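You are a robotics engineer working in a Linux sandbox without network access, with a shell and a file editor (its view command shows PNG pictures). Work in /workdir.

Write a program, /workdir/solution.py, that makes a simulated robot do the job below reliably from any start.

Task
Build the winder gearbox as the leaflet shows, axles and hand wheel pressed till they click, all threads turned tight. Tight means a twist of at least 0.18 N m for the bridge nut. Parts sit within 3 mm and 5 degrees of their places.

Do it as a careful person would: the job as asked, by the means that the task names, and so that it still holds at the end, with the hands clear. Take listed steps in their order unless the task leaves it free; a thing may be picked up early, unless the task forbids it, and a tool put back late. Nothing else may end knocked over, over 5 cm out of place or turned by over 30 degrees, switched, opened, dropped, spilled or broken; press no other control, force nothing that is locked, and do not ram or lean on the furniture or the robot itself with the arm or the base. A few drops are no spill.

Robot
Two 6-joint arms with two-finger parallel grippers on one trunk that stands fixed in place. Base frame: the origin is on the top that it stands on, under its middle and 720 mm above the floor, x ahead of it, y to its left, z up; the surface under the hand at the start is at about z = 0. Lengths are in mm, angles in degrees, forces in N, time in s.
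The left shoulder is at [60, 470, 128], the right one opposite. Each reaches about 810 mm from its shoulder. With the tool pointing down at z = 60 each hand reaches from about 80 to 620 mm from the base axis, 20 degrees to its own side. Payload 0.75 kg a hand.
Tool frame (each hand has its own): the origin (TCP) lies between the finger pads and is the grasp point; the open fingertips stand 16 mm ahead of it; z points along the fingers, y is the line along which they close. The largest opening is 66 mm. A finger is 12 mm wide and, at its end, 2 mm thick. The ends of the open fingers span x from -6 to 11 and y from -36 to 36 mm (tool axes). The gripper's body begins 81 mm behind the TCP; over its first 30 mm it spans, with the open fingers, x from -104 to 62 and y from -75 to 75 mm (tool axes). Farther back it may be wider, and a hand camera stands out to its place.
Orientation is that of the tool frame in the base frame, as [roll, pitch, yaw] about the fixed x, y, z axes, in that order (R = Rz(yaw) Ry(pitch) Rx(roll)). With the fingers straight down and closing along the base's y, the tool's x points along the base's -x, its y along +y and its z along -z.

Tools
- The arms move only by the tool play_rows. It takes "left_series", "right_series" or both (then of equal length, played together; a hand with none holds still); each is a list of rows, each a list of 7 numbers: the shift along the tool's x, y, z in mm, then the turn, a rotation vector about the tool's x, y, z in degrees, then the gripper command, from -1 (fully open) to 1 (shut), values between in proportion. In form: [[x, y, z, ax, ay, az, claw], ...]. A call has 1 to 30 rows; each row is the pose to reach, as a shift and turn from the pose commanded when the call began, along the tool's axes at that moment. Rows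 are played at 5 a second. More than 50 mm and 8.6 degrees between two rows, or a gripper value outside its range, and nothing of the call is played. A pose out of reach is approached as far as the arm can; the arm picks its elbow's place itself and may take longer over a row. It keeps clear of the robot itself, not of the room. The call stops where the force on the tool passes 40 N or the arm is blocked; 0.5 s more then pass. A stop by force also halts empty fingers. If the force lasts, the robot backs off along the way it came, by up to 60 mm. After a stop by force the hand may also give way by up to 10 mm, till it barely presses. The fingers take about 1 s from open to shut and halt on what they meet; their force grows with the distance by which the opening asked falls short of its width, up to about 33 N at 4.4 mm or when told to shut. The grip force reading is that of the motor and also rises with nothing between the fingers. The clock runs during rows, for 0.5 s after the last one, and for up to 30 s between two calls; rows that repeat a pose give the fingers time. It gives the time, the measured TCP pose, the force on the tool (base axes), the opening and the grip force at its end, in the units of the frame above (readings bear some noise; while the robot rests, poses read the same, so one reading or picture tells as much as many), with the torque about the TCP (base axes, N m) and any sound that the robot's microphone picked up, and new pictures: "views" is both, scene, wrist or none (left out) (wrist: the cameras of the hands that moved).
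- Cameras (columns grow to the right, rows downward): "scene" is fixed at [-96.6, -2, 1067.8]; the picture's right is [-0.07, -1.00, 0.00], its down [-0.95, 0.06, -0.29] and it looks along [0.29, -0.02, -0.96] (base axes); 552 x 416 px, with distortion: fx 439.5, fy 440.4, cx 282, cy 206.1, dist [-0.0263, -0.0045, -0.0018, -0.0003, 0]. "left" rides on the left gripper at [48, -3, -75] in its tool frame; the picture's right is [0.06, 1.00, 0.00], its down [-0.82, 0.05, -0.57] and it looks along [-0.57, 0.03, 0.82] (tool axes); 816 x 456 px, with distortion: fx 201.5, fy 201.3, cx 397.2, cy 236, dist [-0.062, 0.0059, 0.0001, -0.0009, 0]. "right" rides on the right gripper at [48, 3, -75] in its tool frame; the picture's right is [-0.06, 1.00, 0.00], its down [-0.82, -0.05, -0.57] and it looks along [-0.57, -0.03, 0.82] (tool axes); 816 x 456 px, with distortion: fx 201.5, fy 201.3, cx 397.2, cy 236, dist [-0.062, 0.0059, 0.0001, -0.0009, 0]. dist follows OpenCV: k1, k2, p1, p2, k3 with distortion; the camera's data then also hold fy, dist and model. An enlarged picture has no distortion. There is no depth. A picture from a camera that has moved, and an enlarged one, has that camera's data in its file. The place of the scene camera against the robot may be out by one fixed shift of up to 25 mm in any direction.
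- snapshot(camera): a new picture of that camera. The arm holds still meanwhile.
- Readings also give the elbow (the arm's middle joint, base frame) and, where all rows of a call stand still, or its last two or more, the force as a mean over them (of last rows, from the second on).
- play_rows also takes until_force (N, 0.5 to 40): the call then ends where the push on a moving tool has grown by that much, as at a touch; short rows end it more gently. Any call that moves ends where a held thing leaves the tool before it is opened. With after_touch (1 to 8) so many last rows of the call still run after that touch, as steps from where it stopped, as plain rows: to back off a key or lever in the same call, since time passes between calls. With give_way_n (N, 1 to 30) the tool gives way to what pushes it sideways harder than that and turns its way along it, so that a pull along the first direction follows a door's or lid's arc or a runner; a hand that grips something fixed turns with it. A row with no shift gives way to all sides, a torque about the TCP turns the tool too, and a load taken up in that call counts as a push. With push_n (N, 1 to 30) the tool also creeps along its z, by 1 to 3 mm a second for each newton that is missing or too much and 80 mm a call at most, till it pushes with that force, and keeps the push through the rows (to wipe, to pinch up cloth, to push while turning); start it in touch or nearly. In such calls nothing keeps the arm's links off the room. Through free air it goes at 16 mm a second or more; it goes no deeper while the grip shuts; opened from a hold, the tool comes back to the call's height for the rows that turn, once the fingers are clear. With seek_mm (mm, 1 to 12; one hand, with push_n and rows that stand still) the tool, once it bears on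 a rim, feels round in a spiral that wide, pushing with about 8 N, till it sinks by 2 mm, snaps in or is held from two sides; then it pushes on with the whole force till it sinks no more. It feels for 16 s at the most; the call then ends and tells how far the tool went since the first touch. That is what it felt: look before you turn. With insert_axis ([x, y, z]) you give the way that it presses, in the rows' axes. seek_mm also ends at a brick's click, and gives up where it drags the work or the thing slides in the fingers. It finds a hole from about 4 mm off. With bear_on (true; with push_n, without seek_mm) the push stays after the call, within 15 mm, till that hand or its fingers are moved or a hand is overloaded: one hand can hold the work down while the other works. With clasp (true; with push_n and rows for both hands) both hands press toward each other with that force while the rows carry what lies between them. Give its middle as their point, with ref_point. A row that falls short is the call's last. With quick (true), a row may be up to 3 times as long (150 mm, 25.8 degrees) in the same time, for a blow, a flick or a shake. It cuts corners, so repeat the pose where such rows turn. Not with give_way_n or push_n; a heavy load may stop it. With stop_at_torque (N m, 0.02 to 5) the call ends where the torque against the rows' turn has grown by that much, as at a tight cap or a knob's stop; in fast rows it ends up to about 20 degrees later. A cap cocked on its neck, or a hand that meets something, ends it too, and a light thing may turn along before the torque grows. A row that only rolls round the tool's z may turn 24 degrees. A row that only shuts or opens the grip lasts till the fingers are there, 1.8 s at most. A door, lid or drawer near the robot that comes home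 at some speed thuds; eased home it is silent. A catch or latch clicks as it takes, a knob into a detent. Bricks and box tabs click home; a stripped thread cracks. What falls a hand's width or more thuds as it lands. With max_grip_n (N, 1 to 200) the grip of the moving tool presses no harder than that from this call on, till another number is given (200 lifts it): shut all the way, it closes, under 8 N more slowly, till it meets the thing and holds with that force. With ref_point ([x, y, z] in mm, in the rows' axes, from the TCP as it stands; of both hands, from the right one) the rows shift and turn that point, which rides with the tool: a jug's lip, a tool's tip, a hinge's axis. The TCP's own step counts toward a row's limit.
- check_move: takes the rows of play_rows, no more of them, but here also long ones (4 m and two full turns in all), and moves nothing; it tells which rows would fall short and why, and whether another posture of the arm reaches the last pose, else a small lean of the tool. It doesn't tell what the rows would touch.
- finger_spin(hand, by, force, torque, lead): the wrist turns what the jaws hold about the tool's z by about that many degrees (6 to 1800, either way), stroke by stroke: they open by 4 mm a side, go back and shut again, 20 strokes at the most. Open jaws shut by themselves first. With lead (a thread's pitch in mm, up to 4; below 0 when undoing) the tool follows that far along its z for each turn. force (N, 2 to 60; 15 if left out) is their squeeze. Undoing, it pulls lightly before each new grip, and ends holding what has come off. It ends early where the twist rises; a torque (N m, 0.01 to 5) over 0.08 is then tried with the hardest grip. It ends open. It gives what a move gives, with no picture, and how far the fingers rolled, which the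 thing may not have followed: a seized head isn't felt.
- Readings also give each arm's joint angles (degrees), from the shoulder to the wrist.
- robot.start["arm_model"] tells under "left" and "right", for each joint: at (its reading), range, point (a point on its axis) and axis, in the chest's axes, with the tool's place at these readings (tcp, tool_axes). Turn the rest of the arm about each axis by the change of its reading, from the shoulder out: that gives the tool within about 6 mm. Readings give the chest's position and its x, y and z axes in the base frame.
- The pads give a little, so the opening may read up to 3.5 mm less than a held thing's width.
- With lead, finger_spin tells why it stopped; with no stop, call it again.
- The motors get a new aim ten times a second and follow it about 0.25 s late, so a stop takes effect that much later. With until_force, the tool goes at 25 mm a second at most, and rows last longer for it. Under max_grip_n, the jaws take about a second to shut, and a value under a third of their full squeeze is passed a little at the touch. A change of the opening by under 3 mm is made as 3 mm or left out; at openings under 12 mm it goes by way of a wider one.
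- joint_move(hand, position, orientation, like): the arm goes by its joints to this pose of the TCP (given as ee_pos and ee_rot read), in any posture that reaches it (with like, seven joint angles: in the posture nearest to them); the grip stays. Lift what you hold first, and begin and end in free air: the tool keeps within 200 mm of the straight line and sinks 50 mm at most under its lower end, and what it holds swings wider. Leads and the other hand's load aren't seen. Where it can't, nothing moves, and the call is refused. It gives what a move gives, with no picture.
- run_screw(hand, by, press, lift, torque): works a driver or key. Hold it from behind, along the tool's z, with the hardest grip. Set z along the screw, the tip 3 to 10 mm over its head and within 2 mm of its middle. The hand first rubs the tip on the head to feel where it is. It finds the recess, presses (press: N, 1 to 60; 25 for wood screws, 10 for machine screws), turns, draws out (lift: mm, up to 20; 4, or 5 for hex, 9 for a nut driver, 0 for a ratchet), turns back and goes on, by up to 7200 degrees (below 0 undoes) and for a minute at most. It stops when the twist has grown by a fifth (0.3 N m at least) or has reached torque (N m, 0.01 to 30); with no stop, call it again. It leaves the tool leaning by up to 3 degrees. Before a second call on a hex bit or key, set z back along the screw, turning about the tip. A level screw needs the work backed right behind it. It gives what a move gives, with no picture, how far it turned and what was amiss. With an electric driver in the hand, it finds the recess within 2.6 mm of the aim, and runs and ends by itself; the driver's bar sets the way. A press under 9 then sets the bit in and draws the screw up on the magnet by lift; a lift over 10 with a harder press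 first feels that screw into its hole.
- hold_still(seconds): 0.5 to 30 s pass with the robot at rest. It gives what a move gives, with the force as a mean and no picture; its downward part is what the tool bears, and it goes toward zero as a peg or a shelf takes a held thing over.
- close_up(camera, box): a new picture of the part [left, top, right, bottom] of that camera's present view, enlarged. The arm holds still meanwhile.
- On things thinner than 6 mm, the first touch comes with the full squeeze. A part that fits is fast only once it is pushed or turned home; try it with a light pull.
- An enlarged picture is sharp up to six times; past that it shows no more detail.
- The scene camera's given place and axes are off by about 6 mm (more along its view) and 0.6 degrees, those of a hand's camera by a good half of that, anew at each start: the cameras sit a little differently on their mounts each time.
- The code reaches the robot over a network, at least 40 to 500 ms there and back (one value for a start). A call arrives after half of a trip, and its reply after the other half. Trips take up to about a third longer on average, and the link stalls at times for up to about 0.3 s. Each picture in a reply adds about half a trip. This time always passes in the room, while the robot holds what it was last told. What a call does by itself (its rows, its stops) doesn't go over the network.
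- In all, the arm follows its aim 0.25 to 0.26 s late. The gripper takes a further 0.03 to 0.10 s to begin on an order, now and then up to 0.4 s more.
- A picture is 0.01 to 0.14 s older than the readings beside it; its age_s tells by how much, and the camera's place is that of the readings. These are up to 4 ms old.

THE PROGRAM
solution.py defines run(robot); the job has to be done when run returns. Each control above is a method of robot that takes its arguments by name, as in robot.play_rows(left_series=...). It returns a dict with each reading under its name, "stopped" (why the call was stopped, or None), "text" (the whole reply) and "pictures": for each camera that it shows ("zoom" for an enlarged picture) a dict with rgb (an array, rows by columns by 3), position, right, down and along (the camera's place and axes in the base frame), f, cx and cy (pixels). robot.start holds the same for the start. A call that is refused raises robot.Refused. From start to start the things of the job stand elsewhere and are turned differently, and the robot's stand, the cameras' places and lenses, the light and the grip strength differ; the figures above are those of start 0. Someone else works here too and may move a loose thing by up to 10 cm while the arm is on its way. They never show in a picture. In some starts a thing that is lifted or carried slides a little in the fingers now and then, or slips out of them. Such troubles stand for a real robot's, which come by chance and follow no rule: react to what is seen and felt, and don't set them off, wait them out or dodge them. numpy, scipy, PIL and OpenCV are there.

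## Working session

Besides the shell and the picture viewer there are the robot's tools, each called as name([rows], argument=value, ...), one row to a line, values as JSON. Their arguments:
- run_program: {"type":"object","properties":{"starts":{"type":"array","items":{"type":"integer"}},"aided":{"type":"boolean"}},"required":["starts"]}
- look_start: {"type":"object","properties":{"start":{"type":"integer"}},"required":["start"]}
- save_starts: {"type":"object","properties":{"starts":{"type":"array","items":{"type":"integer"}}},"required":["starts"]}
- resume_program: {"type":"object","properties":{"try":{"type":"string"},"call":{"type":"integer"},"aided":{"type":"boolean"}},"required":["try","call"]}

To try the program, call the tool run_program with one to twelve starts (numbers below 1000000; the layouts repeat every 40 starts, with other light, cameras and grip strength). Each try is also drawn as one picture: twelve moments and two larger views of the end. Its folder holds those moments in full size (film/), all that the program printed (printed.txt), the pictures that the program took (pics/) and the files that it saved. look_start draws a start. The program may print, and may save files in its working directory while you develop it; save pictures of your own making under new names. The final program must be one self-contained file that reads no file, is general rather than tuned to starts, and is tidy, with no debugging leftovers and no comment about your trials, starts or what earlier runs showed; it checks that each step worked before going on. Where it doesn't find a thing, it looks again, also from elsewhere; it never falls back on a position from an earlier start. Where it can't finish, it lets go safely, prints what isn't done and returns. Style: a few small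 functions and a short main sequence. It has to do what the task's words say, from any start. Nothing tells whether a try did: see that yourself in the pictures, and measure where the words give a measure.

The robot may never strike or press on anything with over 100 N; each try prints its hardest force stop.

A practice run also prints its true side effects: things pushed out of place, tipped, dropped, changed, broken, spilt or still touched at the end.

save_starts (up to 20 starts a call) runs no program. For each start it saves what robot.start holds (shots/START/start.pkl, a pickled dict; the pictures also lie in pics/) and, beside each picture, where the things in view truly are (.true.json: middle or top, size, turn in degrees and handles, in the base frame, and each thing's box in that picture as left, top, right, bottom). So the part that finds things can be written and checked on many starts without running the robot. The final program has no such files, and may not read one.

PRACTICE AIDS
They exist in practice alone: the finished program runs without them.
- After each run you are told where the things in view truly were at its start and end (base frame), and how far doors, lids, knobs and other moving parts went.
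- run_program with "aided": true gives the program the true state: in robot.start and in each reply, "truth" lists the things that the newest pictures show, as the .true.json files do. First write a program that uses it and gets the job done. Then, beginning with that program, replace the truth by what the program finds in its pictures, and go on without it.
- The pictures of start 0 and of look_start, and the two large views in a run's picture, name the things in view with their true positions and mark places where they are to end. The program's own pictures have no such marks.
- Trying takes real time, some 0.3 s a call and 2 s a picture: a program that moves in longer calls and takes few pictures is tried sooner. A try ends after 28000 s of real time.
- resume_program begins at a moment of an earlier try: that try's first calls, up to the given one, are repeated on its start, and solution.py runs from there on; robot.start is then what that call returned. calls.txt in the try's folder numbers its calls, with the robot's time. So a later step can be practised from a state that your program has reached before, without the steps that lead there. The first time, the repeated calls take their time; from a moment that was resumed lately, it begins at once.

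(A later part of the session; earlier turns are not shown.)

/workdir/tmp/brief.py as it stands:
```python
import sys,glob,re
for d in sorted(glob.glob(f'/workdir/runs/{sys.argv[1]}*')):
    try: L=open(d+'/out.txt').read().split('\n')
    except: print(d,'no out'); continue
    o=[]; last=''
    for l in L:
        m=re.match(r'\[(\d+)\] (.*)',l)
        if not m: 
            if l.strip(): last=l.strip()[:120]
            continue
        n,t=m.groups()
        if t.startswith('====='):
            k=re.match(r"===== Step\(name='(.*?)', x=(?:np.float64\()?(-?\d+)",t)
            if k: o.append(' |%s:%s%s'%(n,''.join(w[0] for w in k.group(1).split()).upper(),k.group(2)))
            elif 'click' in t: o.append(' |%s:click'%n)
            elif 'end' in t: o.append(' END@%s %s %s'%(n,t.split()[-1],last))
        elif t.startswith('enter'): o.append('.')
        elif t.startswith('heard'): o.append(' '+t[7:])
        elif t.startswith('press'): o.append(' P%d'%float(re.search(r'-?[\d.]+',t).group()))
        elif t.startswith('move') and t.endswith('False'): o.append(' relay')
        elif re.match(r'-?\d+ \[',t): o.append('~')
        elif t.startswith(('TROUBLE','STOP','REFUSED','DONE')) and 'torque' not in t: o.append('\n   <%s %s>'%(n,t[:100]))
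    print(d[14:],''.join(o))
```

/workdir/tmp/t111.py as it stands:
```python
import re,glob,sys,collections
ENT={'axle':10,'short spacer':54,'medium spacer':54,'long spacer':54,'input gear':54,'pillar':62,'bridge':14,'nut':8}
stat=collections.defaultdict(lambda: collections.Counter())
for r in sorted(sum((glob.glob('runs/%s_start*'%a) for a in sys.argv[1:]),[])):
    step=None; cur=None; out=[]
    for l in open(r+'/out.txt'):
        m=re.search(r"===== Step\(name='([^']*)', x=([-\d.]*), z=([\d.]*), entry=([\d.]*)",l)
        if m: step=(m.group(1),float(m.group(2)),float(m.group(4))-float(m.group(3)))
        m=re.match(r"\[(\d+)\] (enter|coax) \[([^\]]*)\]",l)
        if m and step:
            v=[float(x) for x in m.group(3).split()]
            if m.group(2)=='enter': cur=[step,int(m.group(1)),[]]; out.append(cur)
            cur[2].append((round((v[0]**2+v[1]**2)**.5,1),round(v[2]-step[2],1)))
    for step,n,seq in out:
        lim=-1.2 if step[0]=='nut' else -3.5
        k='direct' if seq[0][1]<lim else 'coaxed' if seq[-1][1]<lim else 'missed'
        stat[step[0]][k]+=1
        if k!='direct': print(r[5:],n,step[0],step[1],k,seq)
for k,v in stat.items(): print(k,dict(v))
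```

run_program(starts=[12,13,14,16,17,18,19,20], aided=true)

```text
start 12: the program ran to its end; ended at 1397 s after 695 calls; force stops 0; side effects: none; picture: runs/083_start12/film.png
truly, at the start (base frame, mm): gearbox bed middle [203.0, 41.0, 39.0], turned -93.0 degrees; short spacer middle [227.0, 352.0, 4.0], turned -31.0 degrees; medium spacer middle [185.0, 319.0, 9.0], turned -103.0 degrees; long spacer middle [279.0, 286.0, 13.0], turned -163.0 degrees; input gear middle [115.0, -162.0, 34.0], turned 7.0 degrees; double gear middle [256.0, -194.0, 9.0], turned -90.0 degrees; double gear middle [341.0, -147.0, 9.0], turned 163.0 degrees; double gear middle [92.0, -233.0, 9.0], turned 129.0 degrees; output gear middle [296.0, -334.0, 10.0], turned 96.0 degrees; pillar middle [255.0, 319.0, 24.0], turned 118.0 degrees; pillar middle [125.0, 371.0, 24.0], turned 141.0 degrees; gearbox bridge middle [319.0, 32.0, 15.0], turned -74.0 degrees; gear axle middle [336.0, 380.0, 38.0], turned -90.0 degrees; gear axle middle [336.0, 342.0, 38.0], turned -90.0 degrees; gear axle middle [336.0, 304.0, 38.0], turned -90.0 degrees; gear axle middle [335.0, 266.0, 38.0], turned -90.0 degrees
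truly, at the end (base frame, mm): gearbox bed middle [203.0, 42.0, 39.0], turned -93.0 degrees; short spacer middle [203.0, 42.0, 20.0], turned -76.0 degrees; medium spacer middle [201.0, 6.0, 25.0], turned -147.0 degrees; long spacer middle [199.0, -31.0, 29.0], turned 166.0 degrees; input gear middle [207.0, 115.0, 50.0], turned 38.0 degrees; double gear middle [205.0, 78.0, 25.0], turned -69.0 degrees; double gear middle [201.0, 6.0, 42.0], turned 56.0 degrees; double gear middle [203.0, 42.0, 33.0], turned 120.0 degrees; output gear middle [199.0, -31.0, 53.0], turned 132.0 degrees; pillar middle [209.0, 157.0, 40.0], turned 89.0 degrees; pillar middle [125.0, 371.0, 24.0], turned 141.0 degrees; gearbox bridge middle [319.0, 32.0, 15.0], turned -74.0 degrees; gear axle middle [207.0, 115.0, 38.0], turned -30.0 degrees; gear axle middle [205.0, 78.0, 38.0], turned -48.0 degrees; gear axle middle [203.0, 42.0, 38.0], turned -45.0 degrees; gear axle middle [201.0, 5.0, 38.0], turned -48.0 degrees
Setback: the left arm does not reach
Setback: the left arm does not reach
Setback: the left arm does not reach
Setback: the left arm does not reach
Setback: the left arm does not reach
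Setback: the left arm does not reach
Setback: the left arm does not reach
Not done: fitting the pillar, fitting the bridge, fitting the nut, fitting the nut, fitting the hand wheel

start 13: the program ran to its end; ended at 1355 s after 716 calls; force stops 0; side effects: none; picture: runs/083_start13/film.png
truly, at the start (base frame, mm): gearbox bed middle [202.0, 51.0, 39.0], turned -90.0 degrees; short spacer middle [110.0, 137.0, 4.0], turned 0.0 degrees; medium spacer middle [337.0, 144.0, 9.0], turned -2.0 degrees; long spacer middle [63.0, 310.0, 13.0], turned -69.0 degrees; input gear middle [194.0, -231.0, 34.0], turned 24.0 degrees; double gear middle [339.0, -121.0, 9.0], turned -59.0 degrees; double gear middle [283.0, -271.0, 9.0], turned -26.0 degrees; double gear middle [225.0, -133.0, 9.0], turned 178.0 degrees; output gear middle [232.0, -354.0, 10.0], turned -5.0 degrees; pillar middle [170.0, 313.0, 24.0], turned -90.0 degrees; pillar middle [69.0, 167.0, 24.0], turned -8.0 degrees; gearbox bridge middle [287.0, 104.0, 15.0], turned -94.0 degrees; gear axle middle [356.0, 434.0, 38.0], turned -92.0 degrees; gear axle middle [355.0, 396.0, 38.0], turned -92.0 degrees; gear axle middle [353.0, 358.0, 38.0], turned -92.0 degrees; gear axle middle [352.0, 320.0, 38.0], turned -92.0 degrees
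truly, at the end (base frame, mm): gearbox bed middle [199.0, 53.0, 39.0], turned -91.0 degrees; medium spacer middle [199.0, 16.0, 25.0], turned -2.0 degrees; long spacer middle [198.0, -20.0, 29.0], turned -54.0 degrees; double gear middle [199.0, 16.0, 42.0], turned -68.0 degrees; double gear middle [199.0, 89.0, 25.0], turned -2.0 degrees; double gear middle [199.0, 53.0, 33.0], turned -165.0 degrees; output gear middle [198.0, -20.0, 53.0], turned 33.0 degrees; pillar middle [197.0, -62.0, 40.0], turned 0.0 degrees; gearbox bridge middle [199.0, 53.0, 67.0], turned -91.0 degrees; gear axle middle [200.0, 126.0, 38.0], turned -38.0 degrees; gear axle middle [199.0, 89.0, 38.0], turned -48.0 degrees; gear axle middle [199.0, 53.0, 38.0], turned -48.0 degrees; gear axle middle [198.0, 16.0, 38.0], turned -46.0 degrees; gear axle middle [198.0, -20.0, 38.0], turned 86.0 degrees; bridge nut middle [200.0, 168.0, 77.0], turned -42.0 degrees; bridge nut middle [197.0, -62.0, 77.0], turned -33.0 degrees
The gearbox is built.

start 14: the program ran to its end; ended at 1557 s after 797 calls; force stops 0; side effects: none; picture: runs/083_start14/film.png
truly, at the start (base frame, mm): gearbox bed middle [252.0, -23.0, 39.0], turned 69.0 degrees; short spacer middle [114.0, 94.0, 4.0], turned 94.0 degrees; medium spacer middle [320.0, 143.0, 9.0], turned -77.0 degrees; long spacer middle [300.0, 384.0, 13.0], turned -156.0 degrees; input gear middle [163.0, -345.0, 34.0], turned 106.0 degrees; double gear middle [203.0, -272.0, 9.0], turned 120.0 degrees; double gear middle [373.0, -429.0, 9.0], turned 29.0 degrees; double gear middle [343.0, -237.0, 9.0], turned 11.0 degrees; output gear middle [100.0, -205.0, 10.0], turned -4.0 degrees; pillar middle [154.0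, 153.0, 24.0], turned 96.0 degrees; pillar middle [318.0, 219.0, 24.0], turned 170.0 degrees; gearbox bridge middle [382.0, -58.0, 15.0], turned -91.0 degrees; gear axle middle [381.0, 313.0, 38.0], turned -93.0 degrees; gear axle middle [380.0, 275.0, 38.0], turned -93.0 degrees; gear axle middle [378.0, 237.0, 38.0], turned -93.0 degrees; gear axle middle [376.0, 199.0, 38.0], turned -93.0 degrees
truly, at the end (base frame, mm): gearbox bed middle [250.0, -29.0, 39.0], turned 67.0 degrees; short spacer middle [249.0, -29.0, 20.0], turned 81.0 degrees; medium spacer middle [264.0, 5.0, 25.0], turned -140.0 degrees; long spacer middle [278.0, 38.0, 29.0], turned 118.0 degrees; input gear middle [221.0, -96.0, 50.0], turned 117.0 degrees; double gear middle [235.0, -62.0, 25.0], turned 118.0 degrees; double gear middle [264.0, 5.0, 42.0], turned -55.0 degrees; double gear middle [250.0, -29.0, 33.0], turned 12.0 degrees; output gear middle [278.0, 38.0, 53.0], turned -22.0 degrees; pillar middle [205.0, -135.0, 40.0], turned 102.0 degrees; pillar middle [294.0, 77.0, 40.0], turned 118.0 degrees; gearbox bridge middle [250.0, -30.0, 67.0], turned 67.0 degrees; gear axle middle [278.0, 38.0, 38.0], turned -49.0 degrees; gear axle middle [235.0, -62.0, 38.0], turned 132.0 degrees; gear axle middle [221.0, -96.0, 38.0], turned 123.0 degrees; bridge nut middle [205.0, -135.0, 77.0], turned 71.0 degrees
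Setback: stopped in row 1 (right hand): the held thing left the tool; the commanded pose is now the measured one
The gearbox is built.

start 16: the program ran to its end; ended at 1313 s after 714 calls; force stops 0; side effects: none; picture: runs/083_start16/film.png
truly, at the start (base frame, mm): gearbox bed middle [295.0, -10.0, 39.0], turned -90.0 degrees; short spacer middle [203.0, 319.0, 4.0], turned -83.0 degrees; medium spacer middle [325.0, 312.0, 9.0], turned 122.0 degrees; long spacer middle [239.0, 382.0, 13.0], turned 60.0 degrees; input gear middle [191.0, -136.0, 34.0], turned -111.0 degrees; double gear middle [358.0, -208.0, 9.0], turned -124.0 degrees; double gear middle [183.0, -248.0, 9.0], turned -114.0 degrees; double gear middle [187.0, -380.0, 9.0], turned 108.0 degrees; output gear middle [289.0, -504.0, 10.0], turned 131.0 degrees; pillar middle [304.0, 181.0, 24.0], turned 37.0 degrees; pillar middle [180.0, 138.0, 24.0], turned -66.0 degrees; gearbox bridge middle [400.0, -10.0, 15.0], turned -90.0 degrees; gear axle middle [405.0, 341.0, 38.0], turned -90.0 degrees; gear axle middle [405.0, 303.0, 38.0], turned -90.0 degrees; gear axle middle [405.0, 265.0, 38.0], turned -90.0 degrees; gear axle middle [405.0, 227.0, 38.0], turned -90.0 degrees
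truly, at the end (base frame, mm): gearbox bed middle [295.0, -10.0, 39.0], turned -90.0 degrees; short spacer middle [295.0, -10.0, 20.0], turned -129.0 degrees; medium spacer middle [298.0, -48.0, 25.0], turned 59.0 degrees; long spacer middle [239.0, 382.0, 13.0], turned 60.0 degrees; input gear middle [191.0, -136.0, 34.0], turned -111.0 degrees; double gear middle [358.0, -208.0, 9.0], turned -124.0 degrees; double gear middle [183.0, -248.0, 9.0], turned -114.0 degrees; double gear middle [187.0, -380.0, 9.0], turned 108.0 degrees; output gear middle [289.0, -504.0, 10.0], turned 131.0 degrees; pillar middle [304.0, 181.0, 24.0], turned 37.0 degrees; pillar middle [180.0, 138.0, 24.0], turned -66.0 degrees; gearbox bridge middle [400.0, -10.0, 15.0], turned -90.0 degrees; gear axle middle [295.0, -83.0, 38.0], turned -105.0 degrees; gear axle middle [286.0, -54.0, 19.0], turned 29.0 degrees; gear axle middle [295.0, 63.0, 38.0], turned 15.0 degrees; gear axle middle [295.0, 26.0, 38.0], turned 90.0 degrees
Setback: the medium spacer does not go down
Setback: the medium spacer does not go down
Setback: the medium spacer is not on its seat
Setback: the medium spacer is not to be seen
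Setback: the medium spacer is not to be seen
Setback: the left arm does not reach
Setback: the medium spacer is not to be seen
Not done: fitting the medium spacer, fitting the long spacer, fitting the input gear, fitting the double gear, fitting the double gear, fitting the double gear, fitting the output gear, fitting the pillar, fitting the pillar, fitting the bridge, fitting the nut, fitting the nut, fitting the hand wheel, clicking every axle and the hand wheel home

start 17: the program ran to its end; ended at 1575 s after 869 calls; force stops 0; side effects: none; picture: runs/083_start17/film.png
truly, at the start (base frame, mm): gearbox bed middle [260.0, -41.0, 39.0], turned 71.0 degrees; short spacer middle [226.0, 141.0, 4.0], turned 162.0 degrees; medium spacer middle [268.0, 235.0, 9.0], turned 66.0 degrees; long spacer middle [286.0, 292.0, 13.0], turned -167.0 degrees; input gear middle [192.0, -259.0, 34.0], turned 54.0 degrees; double gear middle [390.0, -206.0, 9.0], turned 174.0 degrees; double gear middle [231.0, -472.0, 9.0], turned -153.0 degrees; double gear middle [270.0, -239.0, 9.0], turned 22.0 degrees; output gear middle [352.0, -342.0, 10.0], turned 30.0 degrees; pillar middle [294.0, 336.0, 24.0], turned -53.0 degrees; pillar middle [335.0, 154.0, 24.0], turned -65.0 degrees; gearbox bridge middle [393.0, 2.0, 15.0], turned -84.0 degrees; gear axle middle [362.0, 358.0, 38.0], turned -79.0 degrees; gear axle middle [369.0, 320.0, 38.0], turned -79.0 degrees; gear axle middle [376.0, 283.0, 38.0], turned -79.0 degrees; gear axle middle [383.0, 246.0, 38.0], turned -79.0 degrees
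truly, at the end (base frame, mm): gearbox bed middle [261.0, -41.0, 39.0], turned 71.0 degrees; short spacer middle [261.0, -41.0, 20.0], turned 119.0 degrees; medium spacer middle [273.0, -6.0, 25.0], turned 5.0 degrees; long spacer middle [286.0, 28.0, 29.0], turned 163.0 degrees; input gear middle [237.0, -109.0, 50.0], turned 60.0 degrees; double gear middle [273.0, -6.0, 42.0], turned 57.0 degrees; double gear middle [261.0, -41.0, 33.0], turned -22.0 degrees; double gear middle [249.0, -75.0, 25.0], turned 45.0 degrees; output gear middle [286.0, 28.0, 53.0], turned 47.0 degrees; pillar middle [223.0, -150.0, 40.0], turned -122.0 degrees; pillar middle [300.0, 67.0, 40.0], turned -124.0 degrees; gearbox bridge middle [261.0, -41.0, 67.0], turned 70.0 degrees; gear axle middle [237.0, -109.0, 38.0], turned -75.0 degrees; gear axle middle [249.0, -75.0, 38.0], turned -124.0 degrees; gear axle middle [273.0, -6.0, 38.0], turned -124.0 degrees; gear axle middle [261.0, -41.0, 38.0], turned -96.0 degrees
Setback: the nut is not where it was
The gearbox is built.

start 18: the program ran to its end; ended at 1427 s after 864 calls; force stops 0; side effects: none; picture: runs/083_start18/film.png
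truly, at the start (base frame, mm): gearbox bed middle [303.0, 27.0, 39.0], turned -92.0 degrees; short spacer middle [335.0, 301.0, 4.0], turned -49.0 degrees; medium spacer middle [198.0, -78.0, 9.0], turned -108.0 degrees; long spacer middle [191.0, 337.0, 13.0], turned -134.0 degrees; input gear middle [295.0, -369.0, 34.0], turned -104.0 degrees; double gear middle [157.0, -155.0, 9.0], turned 90.0 degrees; double gear middle [201.0, -417.0, 9.0], turned 75.0 degrees; double gear middle [316.0, -196.0, 9.0], turned 100.0 degrees; output gear middle [367.0, -313.0, 10.0], turned -100.0 degrees; pillar middle [299.0, 263.0, 24.0], turned -34.0 degrees; pillar middle [225.0, 139.0, 24.0], turned 78.0 degrees; gearbox bridge middle [395.0, -11.0, 15.0], turned -87.0 degrees; gear axle middle [407.0, 343.0, 38.0], turned -90.0 degrees; gear axle middle [407.0, 305.0, 38.0], turned -90.0 degrees; gear axle middle [407.0, 267.0, 38.0], turned -90.0 degrees; gear axle middle [406.0, 229.0, 38.0], turned -90.0 degrees
truly, at the end (base frame, mm): gearbox bed middle [302.0, 27.0, 39.0], turned -92.0 degrees; short spacer middle [302.0, 27.0, 20.0], turned -138.0 degrees; medium spacer middle [301.0, -9.0, 25.0], turned -93.0 degrees; long spacer middle [188.0, 338.0, 13.0], turned -135.0 degrees; input gear middle [295.0, -369.0, 34.0], turned -104.0 degrees; double gear middle [157.0, -155.0, 9.0], turned 90.0 degrees; double gear middle [201.0, -417.0, 9.0], turned 75.0 degrees; double gear middle [316.0, -196.0, 9.0], turned 100.0 degrees; output gear middle [367.0, -313.0, 10.0], turned -100.0 degrees; pillar middle [299.0, 263.0, 24.0], turned -34.0 degrees; pillar middle [225.0, 139.0, 24.0], turned 78.0 degrees; gearbox bridge middle [395.0, -11.0, 15.0], turned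 -87.0 degrees; gear axle middle [304.0, -61.0, 19.0], turned -149.0 degrees; gear axle middle [305.0, 100.0, 38.0], turned -1.0 degrees; gear axle middle [303.0, 64.0, 38.0], turned 89.0 degrees; gear axle middle [302.0, 27.0, 38.0], turned 96.0 degrees
Setback: the axle does not go on
Setback: the axle does not go on
Setback: the long spacer does not go down
Setback: the long spacer does not go down
Setback: the long spacer does not go down
Setback: the long spacer does not go down
Setback: the long spacer does not go down
Not done: fitting the long spacer, fitting the input gear, fitting the double gear, fitting the double gear, fitting the double gear, fitting the output gear, fitting the pillar, fitting the pillar, fitting the bridge, fitting the nut, fitting the nut, fitting the hand wheel, clicking every axle and the hand wheel home

start 19: the program ran to its end; ended at 1895 s after 829 calls; force stops 0; side effects: none; picture: runs/083_start19/film.png
truly, at the start (base frame, mm): gearbox bed middle [249.0, -22.0, 39.0], turned -87.0 degrees; short spacer middle [176.0, 154.0, 4.0], turned 56.0 degrees; medium spacer middle [65.0, 133.0, 9.0], turned -74.0 degrees; long spacer middle [109.0, 109.0, 13.0], turned -63.0 degrees; input gear middle [243.0, -362.0, 34.0], turned 67.0 degrees; double gear middle [154.0, -317.0, 9.0], turned -77.0 degrees; double gear middle [95.0, -175.0, 9.0], turned -29.0 degrees; double gear middle [282.0, -500.0, 9.0], turned 170.0 degrees; output gear middle [373.0, -285.0, 10.0], turned -6.0 degrees; pillar middle [326.0, 426.0, 24.0], turned 3.0 degrees; pillar middle [224.0, 247.0, 24.0], turned 37.0 degrees; gearbox bridge middle [352.0, -89.0, 15.0], turned -93.0 degrees; gear axle middle [373.0, 386.0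, 38.0], turned -91.0 degrees; gear axle middle [372.0, 348.0, 38.0], turned -91.0 degrees; gear axle middle [372.0, 310.0, 38.0], turned -91.0 degrees; gear axle middle [371.0, 272.0, 38.0], turned -91.0 degrees
truly, at the end (base frame, mm): gearbox bed middle [248.0, -21.0, 39.0], turned -87.0 degrees; short spacer middle [248.0, -21.0, 20.0], turned 42.0 degrees; long spacer middle [252.0, -93.0, 29.0], turned -48.0 degrees; input gear middle [244.0, 52.0, 50.0], turned 120.0 degrees; double gear middle [246.0, 16.0, 25.0], turned -40.0 degrees; double gear middle [250.0, -57.0, 42.0], turned -30.0 degrees; double gear middle [248.0, -21.0, 33.0], turned -111.0 degrees; output gear middle [252.0, -93.0, 53.0], turned -85.0 degrees; pillar middle [254.0, -136.0, 40.0], turned -47.0 degrees; pillar middle [241.0, 94.0, 40.0], turned 31.0 degrees; gearbox bridge middle [247.0, -21.0, 67.0], turned -87.0 degrees; gear axle middle [252.0, -93.0, 38.0], turned -80.0 degrees; gear axle middle [244.0, 52.0, 38.0], turned -106.0 degrees; gear axle middle [246.0, 16.0, 38.0], turned -104.0 degrees; gear axle middle [248.0, -21.0, 38.0], turned -101.0 degrees; gear axle middle [250.0, -57.0, 38.0], turned -95.0 degrees
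Setback: the nut is not where it was
The gearbox is built.

start 20: the program ran to its end; ended at 1659 s after 841 calls; force stops 0; side effects: none; picture: runs/083_start20/film.png
truly, at the start (base frame, mm): gearbox bed middle [295.0, -110.0, 39.0], turned -90.0 degrees; short spacer middle [237.0, 205.0, 4.0], turned 138.0 degrees; medium spacer middle [150.0, 148.0, 9.0], turned -134.0 degrees; long spacer middle [116.0, 276.0, 13.0], turned 118.0 degrees; input gear middle [372.0, -594.0, 34.0], turned -46.0 degrees; double gear middle [321.0, -324.0, 9.0], turned 41.0 degrees; double gear middle [114.0, -331.0, 9.0], turned -146.0 degrees; double gear middle [223.0, -326.0, 9.0], turned 6.0 degrees; output gear middle [106.0, -225.0, 10.0], turned -30.0 degrees; pillar middle [334.0, 159.0, 24.0], turned 166.0 degrees; pillar middle [415.0, 333.0, 24.0], turned 56.0 degrees; gearbox bridge middle [390.0, -76.0, 15.0], turned -94.0 degrees; gear axle middle [405.0, 241.0, 38.0], turned -90.0 degrees; gear axle middle [405.0, 203.0, 38.0], turned -90.0 degrees; gear axle middle [405.0, 165.0, 38.0], turned -90.0 degrees; gear axle middle [405.0, 127.0, 38.0], turned -90.0 degrees
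truly, at the end (base frame, mm): gearbox bed middle [295.0, -110.0, 39.0], turned -91.0 degrees; short spacer middle [295.0, -110.0, 20.0], turned 137.0 degrees; long spacer middle [294.0, -183.0, 29.0], turned 117.0 degrees; input gear middle [295.0, -38.0, 50.0], turned 67.0 degrees; double gear middle [295.0, -74.0, 25.0], turned 100.0 degrees; double gear middle [295.0, -147.0, 42.0], turned -156.0 degrees; double gear middle [295.0, -111.0, 33.0], turned 39.0 degrees; output gear middle [294.0, -183.0, 53.0], turned -44.0 degrees; pillar middle [296.0, 5.0, 40.0], turned 152.0 degrees; pillar middle [294.0, -226.0, 40.0], turned 178.0 degrees; gearbox bridge middle [295.0, -110.0, 67.0], turned -91.0 degrees; gear axle middle [294.0, -183.0, 38.0], turned -89.0 degrees; gear axle middle [294.0, -147.0, 38.0], turned -88.0 degrees; gear axle middle [295.0, -110.0, 38.0], turned -121.0 degrees; gear axle middle [295.0, -74.0, 38.0], turned -90.0 degrees; gear axle middle [296.0, -38.0, 38.0], turned -118.0 degrees
The gearbox is built.
```

```bash
cd /workdir; python3 tmp/brief.py 083; python3 tmp/t111.py 083 | tail -60
```

```text
083_start12  |73:A72. snap |100:A36. snap |120:A0. snap |144:A-36. snap |168:A-72. snap |196:SS0. |218:MS36 pop. |237:click P36 snap |252:LS72 pop. |275:click P72 snap |288:IG-72 relay. |335:DG-36 pop. |363:click P-36 snap |378:DG0. |403:DG36 pop. |422:click P36 snap |432:OG72 pop. |450:click P72 snap |469:P-115. |493:P115
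   <498 TROUBLE the left arm does not reach> |524:P115
   <531 TROUBLE the left arm does not reach> |557:P115
   <564 TROUBLE the left arm does not reach> |590:P115
   <595 TROUBLE the left arm does not reach> |621:P115
   <626 TROUBLE the left arm does not reach> |652:P115
   <657 TROUBLE the left arm does not reach> |683:P115 relay
   <688 TROUBLE the left arm does not reach>
   <695 TROUBLE undone ['fitting the pillar', 'fitting the bridge']> END@695 1396.90 
083_start13  |75:A72. snap |105:A36. snap |130:A0. snap |153:A-36. snap |176:A-72. snap |204:SS0. |225:MS36 pop. |251:click P36 snap |264:LS72 pop. |285:click P72 snap |294:IG-72 relay. |334:DG-36 pop. |359:click P-36 snap |372:DG0. |394:DG36 pop. |412:click P36 snap |422:OG72 pop. |440:click P72 snap |450:P-115. |471:P115. |489:B0. |507:N-115. |574:N115. |659:HW-72 relay |698:click P-72 snap
   <716 DONE> END@716 1354.80 
083_start14  |72:A-72. snap |90:A-36. snap |117:A0. snap |144:A36.. snap |181:A72. snap |205:SS0. |223:MS36 pop. |243:click P36 snap |254:LS72 pop. |272:click P72 snap |283:IG-72. |306:DG-36 pop. |325:click P-36 snap |337:DG0. |359:DG36 pop. |380:click P36 snap |394:OG72 pop. |417:click P72 snap |430:P-115 relay. |468:P115.. |508:B0. |531:N-115 relay.
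   <634 STOP stopped in row 1 (right hand): the held thing left the tool; the commanded pose is now the meas>
   <638 TROUBLE stopped in row 1 (right hand): the held thing left the tool; the commanded pose is now the m> |682:N115. |756:HW-72 |781:click P-72 snap
   <797 DONE> END@797 1556.60 
083_start16  |71:A72. snap |102:A36..... |173:click P36 P36 P36 P36 P72
   <267 TROUBLE loose> |267:A0. snap |292:A-36. snap |315:A-72. snap |338:SS0 pop. |361:click P0 snap |377:MS36.
   <401 TROUBLE the medium spacer does not go down> |415:MS36.
   <439 TROUBLE the medium spacer does not go down> |453:MS36.
   <472 TROUBLE the medium spacer is not on its seat> |535:MS36
   <535 TROUBLE the medium spacer is not to be seen> |592:MS36
   <592 TROUBLE the medium spacer is not to be seen>
   <648 TROUBLE the left arm does not reach> |708:MS36
   <708 TROUBLE the medium spacer is not to be seen>
   <714 TROUBLE undone ['fitting the medium spacer', 'fitting the long spacer']> END@714 1313.20 
083_start17  |71:A-72 relay.. snap |113:A-36. snap |140:A0. snap |166:A36. snap |184:A72.... snap |255:SS0. pop |281:click P0 snap |293:MS36. |315:LS72 pop. |334:click P72 snap |348:IG-72. |374:DG-36. pop. |408:click P-36 snap |425:DG0 pop. |443:click P0 snap |454:DG36. |482:OG72 pop. |500:click P72 snap |510:P-115 relay.. |554:P115. |574:B0. |597:N-115 relay
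   <603 TROUBLE the nut is not where it was> |628:N-115 relay. |732:N115. |810:HW-72 |847:click P-72 snap
   <869 DONE> END@869 1575.40 
083_start18  |76:A72..........
   <195 TROUBLE the axle does not go on> |209:A72..........
   <320 TROUBLE the axle does not go on> |334:A72....... |442:click P72 P72 P72 P72
   <507 TROUBLE loose> |507:A36.. snap |544:A0. snap |571:A-36.. snap |607:A-72. snap |637:SS0 pop. |662:click P0 snap |675:MS36 pop. |695:click P36 snap |706:LS72.
   <731 TROUBLE the long spacer does not go down> |745:LS72.
   <762 TROUBLE the long spacer does not go down> |776:LS72.
   <792 TROUBLE the long spacer does not go down> |806:LS72.
   <822 TROUBLE the long spacer does not go down> |836:LS72.
   <852 TROUBLE the long spacer does not go down>
   <864 TROUBLE undone ['fitting the long spacer', 'fitting the input gear']> END@864 1427.30 
083_start19  |72:A72 relay.. snap |125:A36. snap |154:A0. snap |184:A-36. snap |210:A-72. snap |238:SS0 pop. |258:click P0 snap |275:MS36 pop. |295:click P36 snap |307:LS72 relay. pop |345:click P72 snap |363:IG-72. |386:DG-36. |404:DG0. pop |424:click P0 snap |436:DG36 pop. |454:click P36 snap |463:OG72 pop. |486:click P72 snap |495:P-115. |515:P115 relay. |552:B0. |576:N-115
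   <582 TROUBLE the nut is not where it was> |607:N-115. |678:N115 relay. |770:HW-72 relay |809:click P-72 snap
   <829 DONE> END@829 1894.60 
083_start20  |85:A72 relay.. snap |132:A36 relay.. snap |181:A0. snap |212:A-36.. snap |247:A-72. snap |274:SS0 relay. |310:MS36 relay pop. |348:click P36 snap |361:LS72 relay. pop |399:click P72 snap |413:IG-72. |434:DG-36 pop. |453:click P-36 snap |470:DG0. |488:DG36 pop. snap |506:OG72 pop. |532:click P72 snap |549:P-115. |570:P115 relay. |608:B0. |631:N-115. |708:N115 relay. |802:HW-72 |822:click P-72 snap
   <841 DONE> END@841 1658.80 
083_start12 135 axle 0.0 coaxed [(0.5, -2.8), (0.5, -5.8)]
083_start13 144 axle 0.0 coaxed [(1.4, -1.0), (1.4, -1.1), (0.4, -4.7)]
083_start14 162 axle 36.35 missed [(1.5, 0.4), (1.5, 0.3), (1.7, 0.4), (2.4, 0.4)]
083_start14 491 pillar 115.0 missed [(2.4, 1.2)]
083_start16 92 axle 72.7 coaxed [(0.1, -1.9), (0.6, -4.2)]
083_start16 120 axle 36.35 missed [(0.7, -1.1), (1.8, -0.8)]
083_start16 127 axle 36.35 missed [(0.3, -1.2), (2.3, -1.2)]
083_start16 134 axle 36.35 missed [(1.0, -1.1), (1.3, -1.1), (2.7, -1.2)]
083_start16 148 axle 36.35 missed [(0.6, -1.6), (2.8, -1.7), (5.1, -1.9), (5.2, -1.9), (7.3, -2.2)]
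083_start16 160 axle 36.35 coaxed [(1.6, -3.2), (1.4, -3.7)]
083_start16 283 axle 0.0 coaxed [(0.3, -2.8), (0.4, -7.6)]
083_start16 330 axle -72.7 missed [(0.3, -3.5)]
083_start17 128 axle -36.35 coaxed [(0.9, -0.9), (0.6, -1.4), (0.9, -1.4), (2.1, -9.1)]
083_start17 205 axle 72.7 missed [(1.7, -0.9), (1.3, -1.0), (1.3, -1.1), (1.8, -0.8)]
083_start17 221 axle 72.7 missed [(1.7, -0.9), (1.0, -1.1), (0.6, -1.2), (1.2, -1.3), (1.5, -1.3)]
083_start17 232 axle 72.7 missed [(1.4, -1.3), (1.1, -1.3), (1.5, -1.3), (1.5, -1.3), (2.3, -1.6)]
083_start17 395 double gear -36.35 missed [(1.9, -0.1)]
083_start17 476 double gear 36.35 coaxed [(0.6, -3.5), (0.3, -7.3)]
083_start17 543 pillar -115.0 missed [(2.3, 1.4)]
083_start18 97 axle 72.7 missed [(1.3, 0.5), (1.4, 0.5), (2.8, 0.1)]
083_start18 111 axle 72.7 missed [(0.1, -1.0), (2.5, -0.6)]
083_start18 119 axle 72.7 missed [(0.3, -0.6), (1.2, -0.8), (3.0, -1.3)]
083_start18 133 axle 72.7 missed [(2.2, -0.8)]
083_start18 142 axle 72.7 missed [(0.8, -0.8), (0.7, -0.8), (1.2, -1.0), (1.1, -0.9), (0.9, -0.9)]
083_start18 153 axle 72.7 missed [(1.5, -0.6), (1.4, -0.7), (1.4, -0.7), (1.2, -0.6), (1.4, -0.6)]
083_start18 165 axle 72.7 missed [(2.2, -0.6)]
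083_start18 177 axle 72.7 missed [(2.7, -0.9)]
083_start18 186 axle 72.7 missed [(3.1, -0.9)]
083_start18 195 axle 72.7 missed [(2.8, -0.9)]
083_start18 221 axle 72.7 missed [(0.8, -0.9), (0.8, -0.9), (0.9, -1.3), (0.5, -1.3), (0.7, -1.4)]
083_start18 238 axle 72.7 missed [(0.7, -0.9), (1.6, -1.2), (1.6, -1.2), (1.8, -1.2), (1.7, -1.2)]
083_start18 251 axle 72.7 missed [(1.3, -1.1), (1.2, -1.2), (0.9, -1.1), (0.8, -1.0), (0.9, -1.0)]
083_start18 266 axle 72.7 missed [(0.9, -1.4), (1.2, -1.5), (1.4, -1.6), (1.1, -1.7), (1.2, -1.7)]
083_start18 278 axle 72.7 missed [(1.6, -2.0), (1.5, -2.1), (1.5, -2.1), (1.6, -1.9), (1.5, -2.0)]
083_start18 292 axle 72.7 missed [(1.9, -1.2)]
083_start18 297 axle 72.7 missed [(2.0, -0.2)]
083_start18 307 axle 72.7 missed [(2.0, -0.4)]
083_start18 312 axle 72.7 missed [(3.0, -0.4)]
083_start18 320 axle 72.7 missed [(2.6, -0.6)]
083_start18 345 axle 72.7 missed [(0.3, -0.1), (0.1, -0.2), (0.4, -0.2), (0.6, -0.4), (0.7, -0.4)]
083_start18 361 axle 72.7 missed [(0.6, -0.4), (0.7, -0.4), (1.1, -0.6), (0.9, -0.6), (1.1, -0.6)]
083_start18 373 axle 72.7 missed [(1.1, -0.1), (1.3, -0.4), (1.4, -0.4), (1.5, -0.4), (1.7, -0.4)]
083_start18 388 axle 72.7 missed [(0.9, -0.9), (1.4, -1.1), (2.5, -1.4)]
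083_start18 398 axle 72.7 missed [(1.0, -1.6), (0.8, -1.8), (1.6, -2.1), (1.9, -2.0), (2.1, -2.2)]
083_start18 412 axle 72.7 missed [(2.1, -2.5), (2.0, -2.5), (2.3, -3.2), (2.4, -3.2), (2.8, -3.3)]
083_start18 429 axle 72.7 coaxed [(2.8, -3.4), (1.2, -4.0)]
083_start18 523 axle 36.35 missed [(1.5, 0.4), (1.5, 0.3), (1.6, 0.3), (1.4, 0.3), (1.5, 0.3)]
083_start18 594 axle -36.35 missed [(3.1, 0.0)]
083_start20 123 axle 72.7 coaxed [(0.3, -2.4), (0.3, -6.5)]
083_start20 233 axle -36.35 missed [(1.6, 0.6), (3.8, 0.4)]
axle {'direct': 35, 'coaxed': 8, 'missed': 38}
short spacer {'direct': 8}
medium spacer {'direct': 10}
long spacer {'direct': 11}
input gear {'direct': 6}
double gear {'direct': 17, 'missed': 1, 'coaxed': 1}
output gear {'direct': 6}
pillar {'direct': 11, 'missed': 2}
bridge {'direct': 5}
nut {'direct': 10}
```

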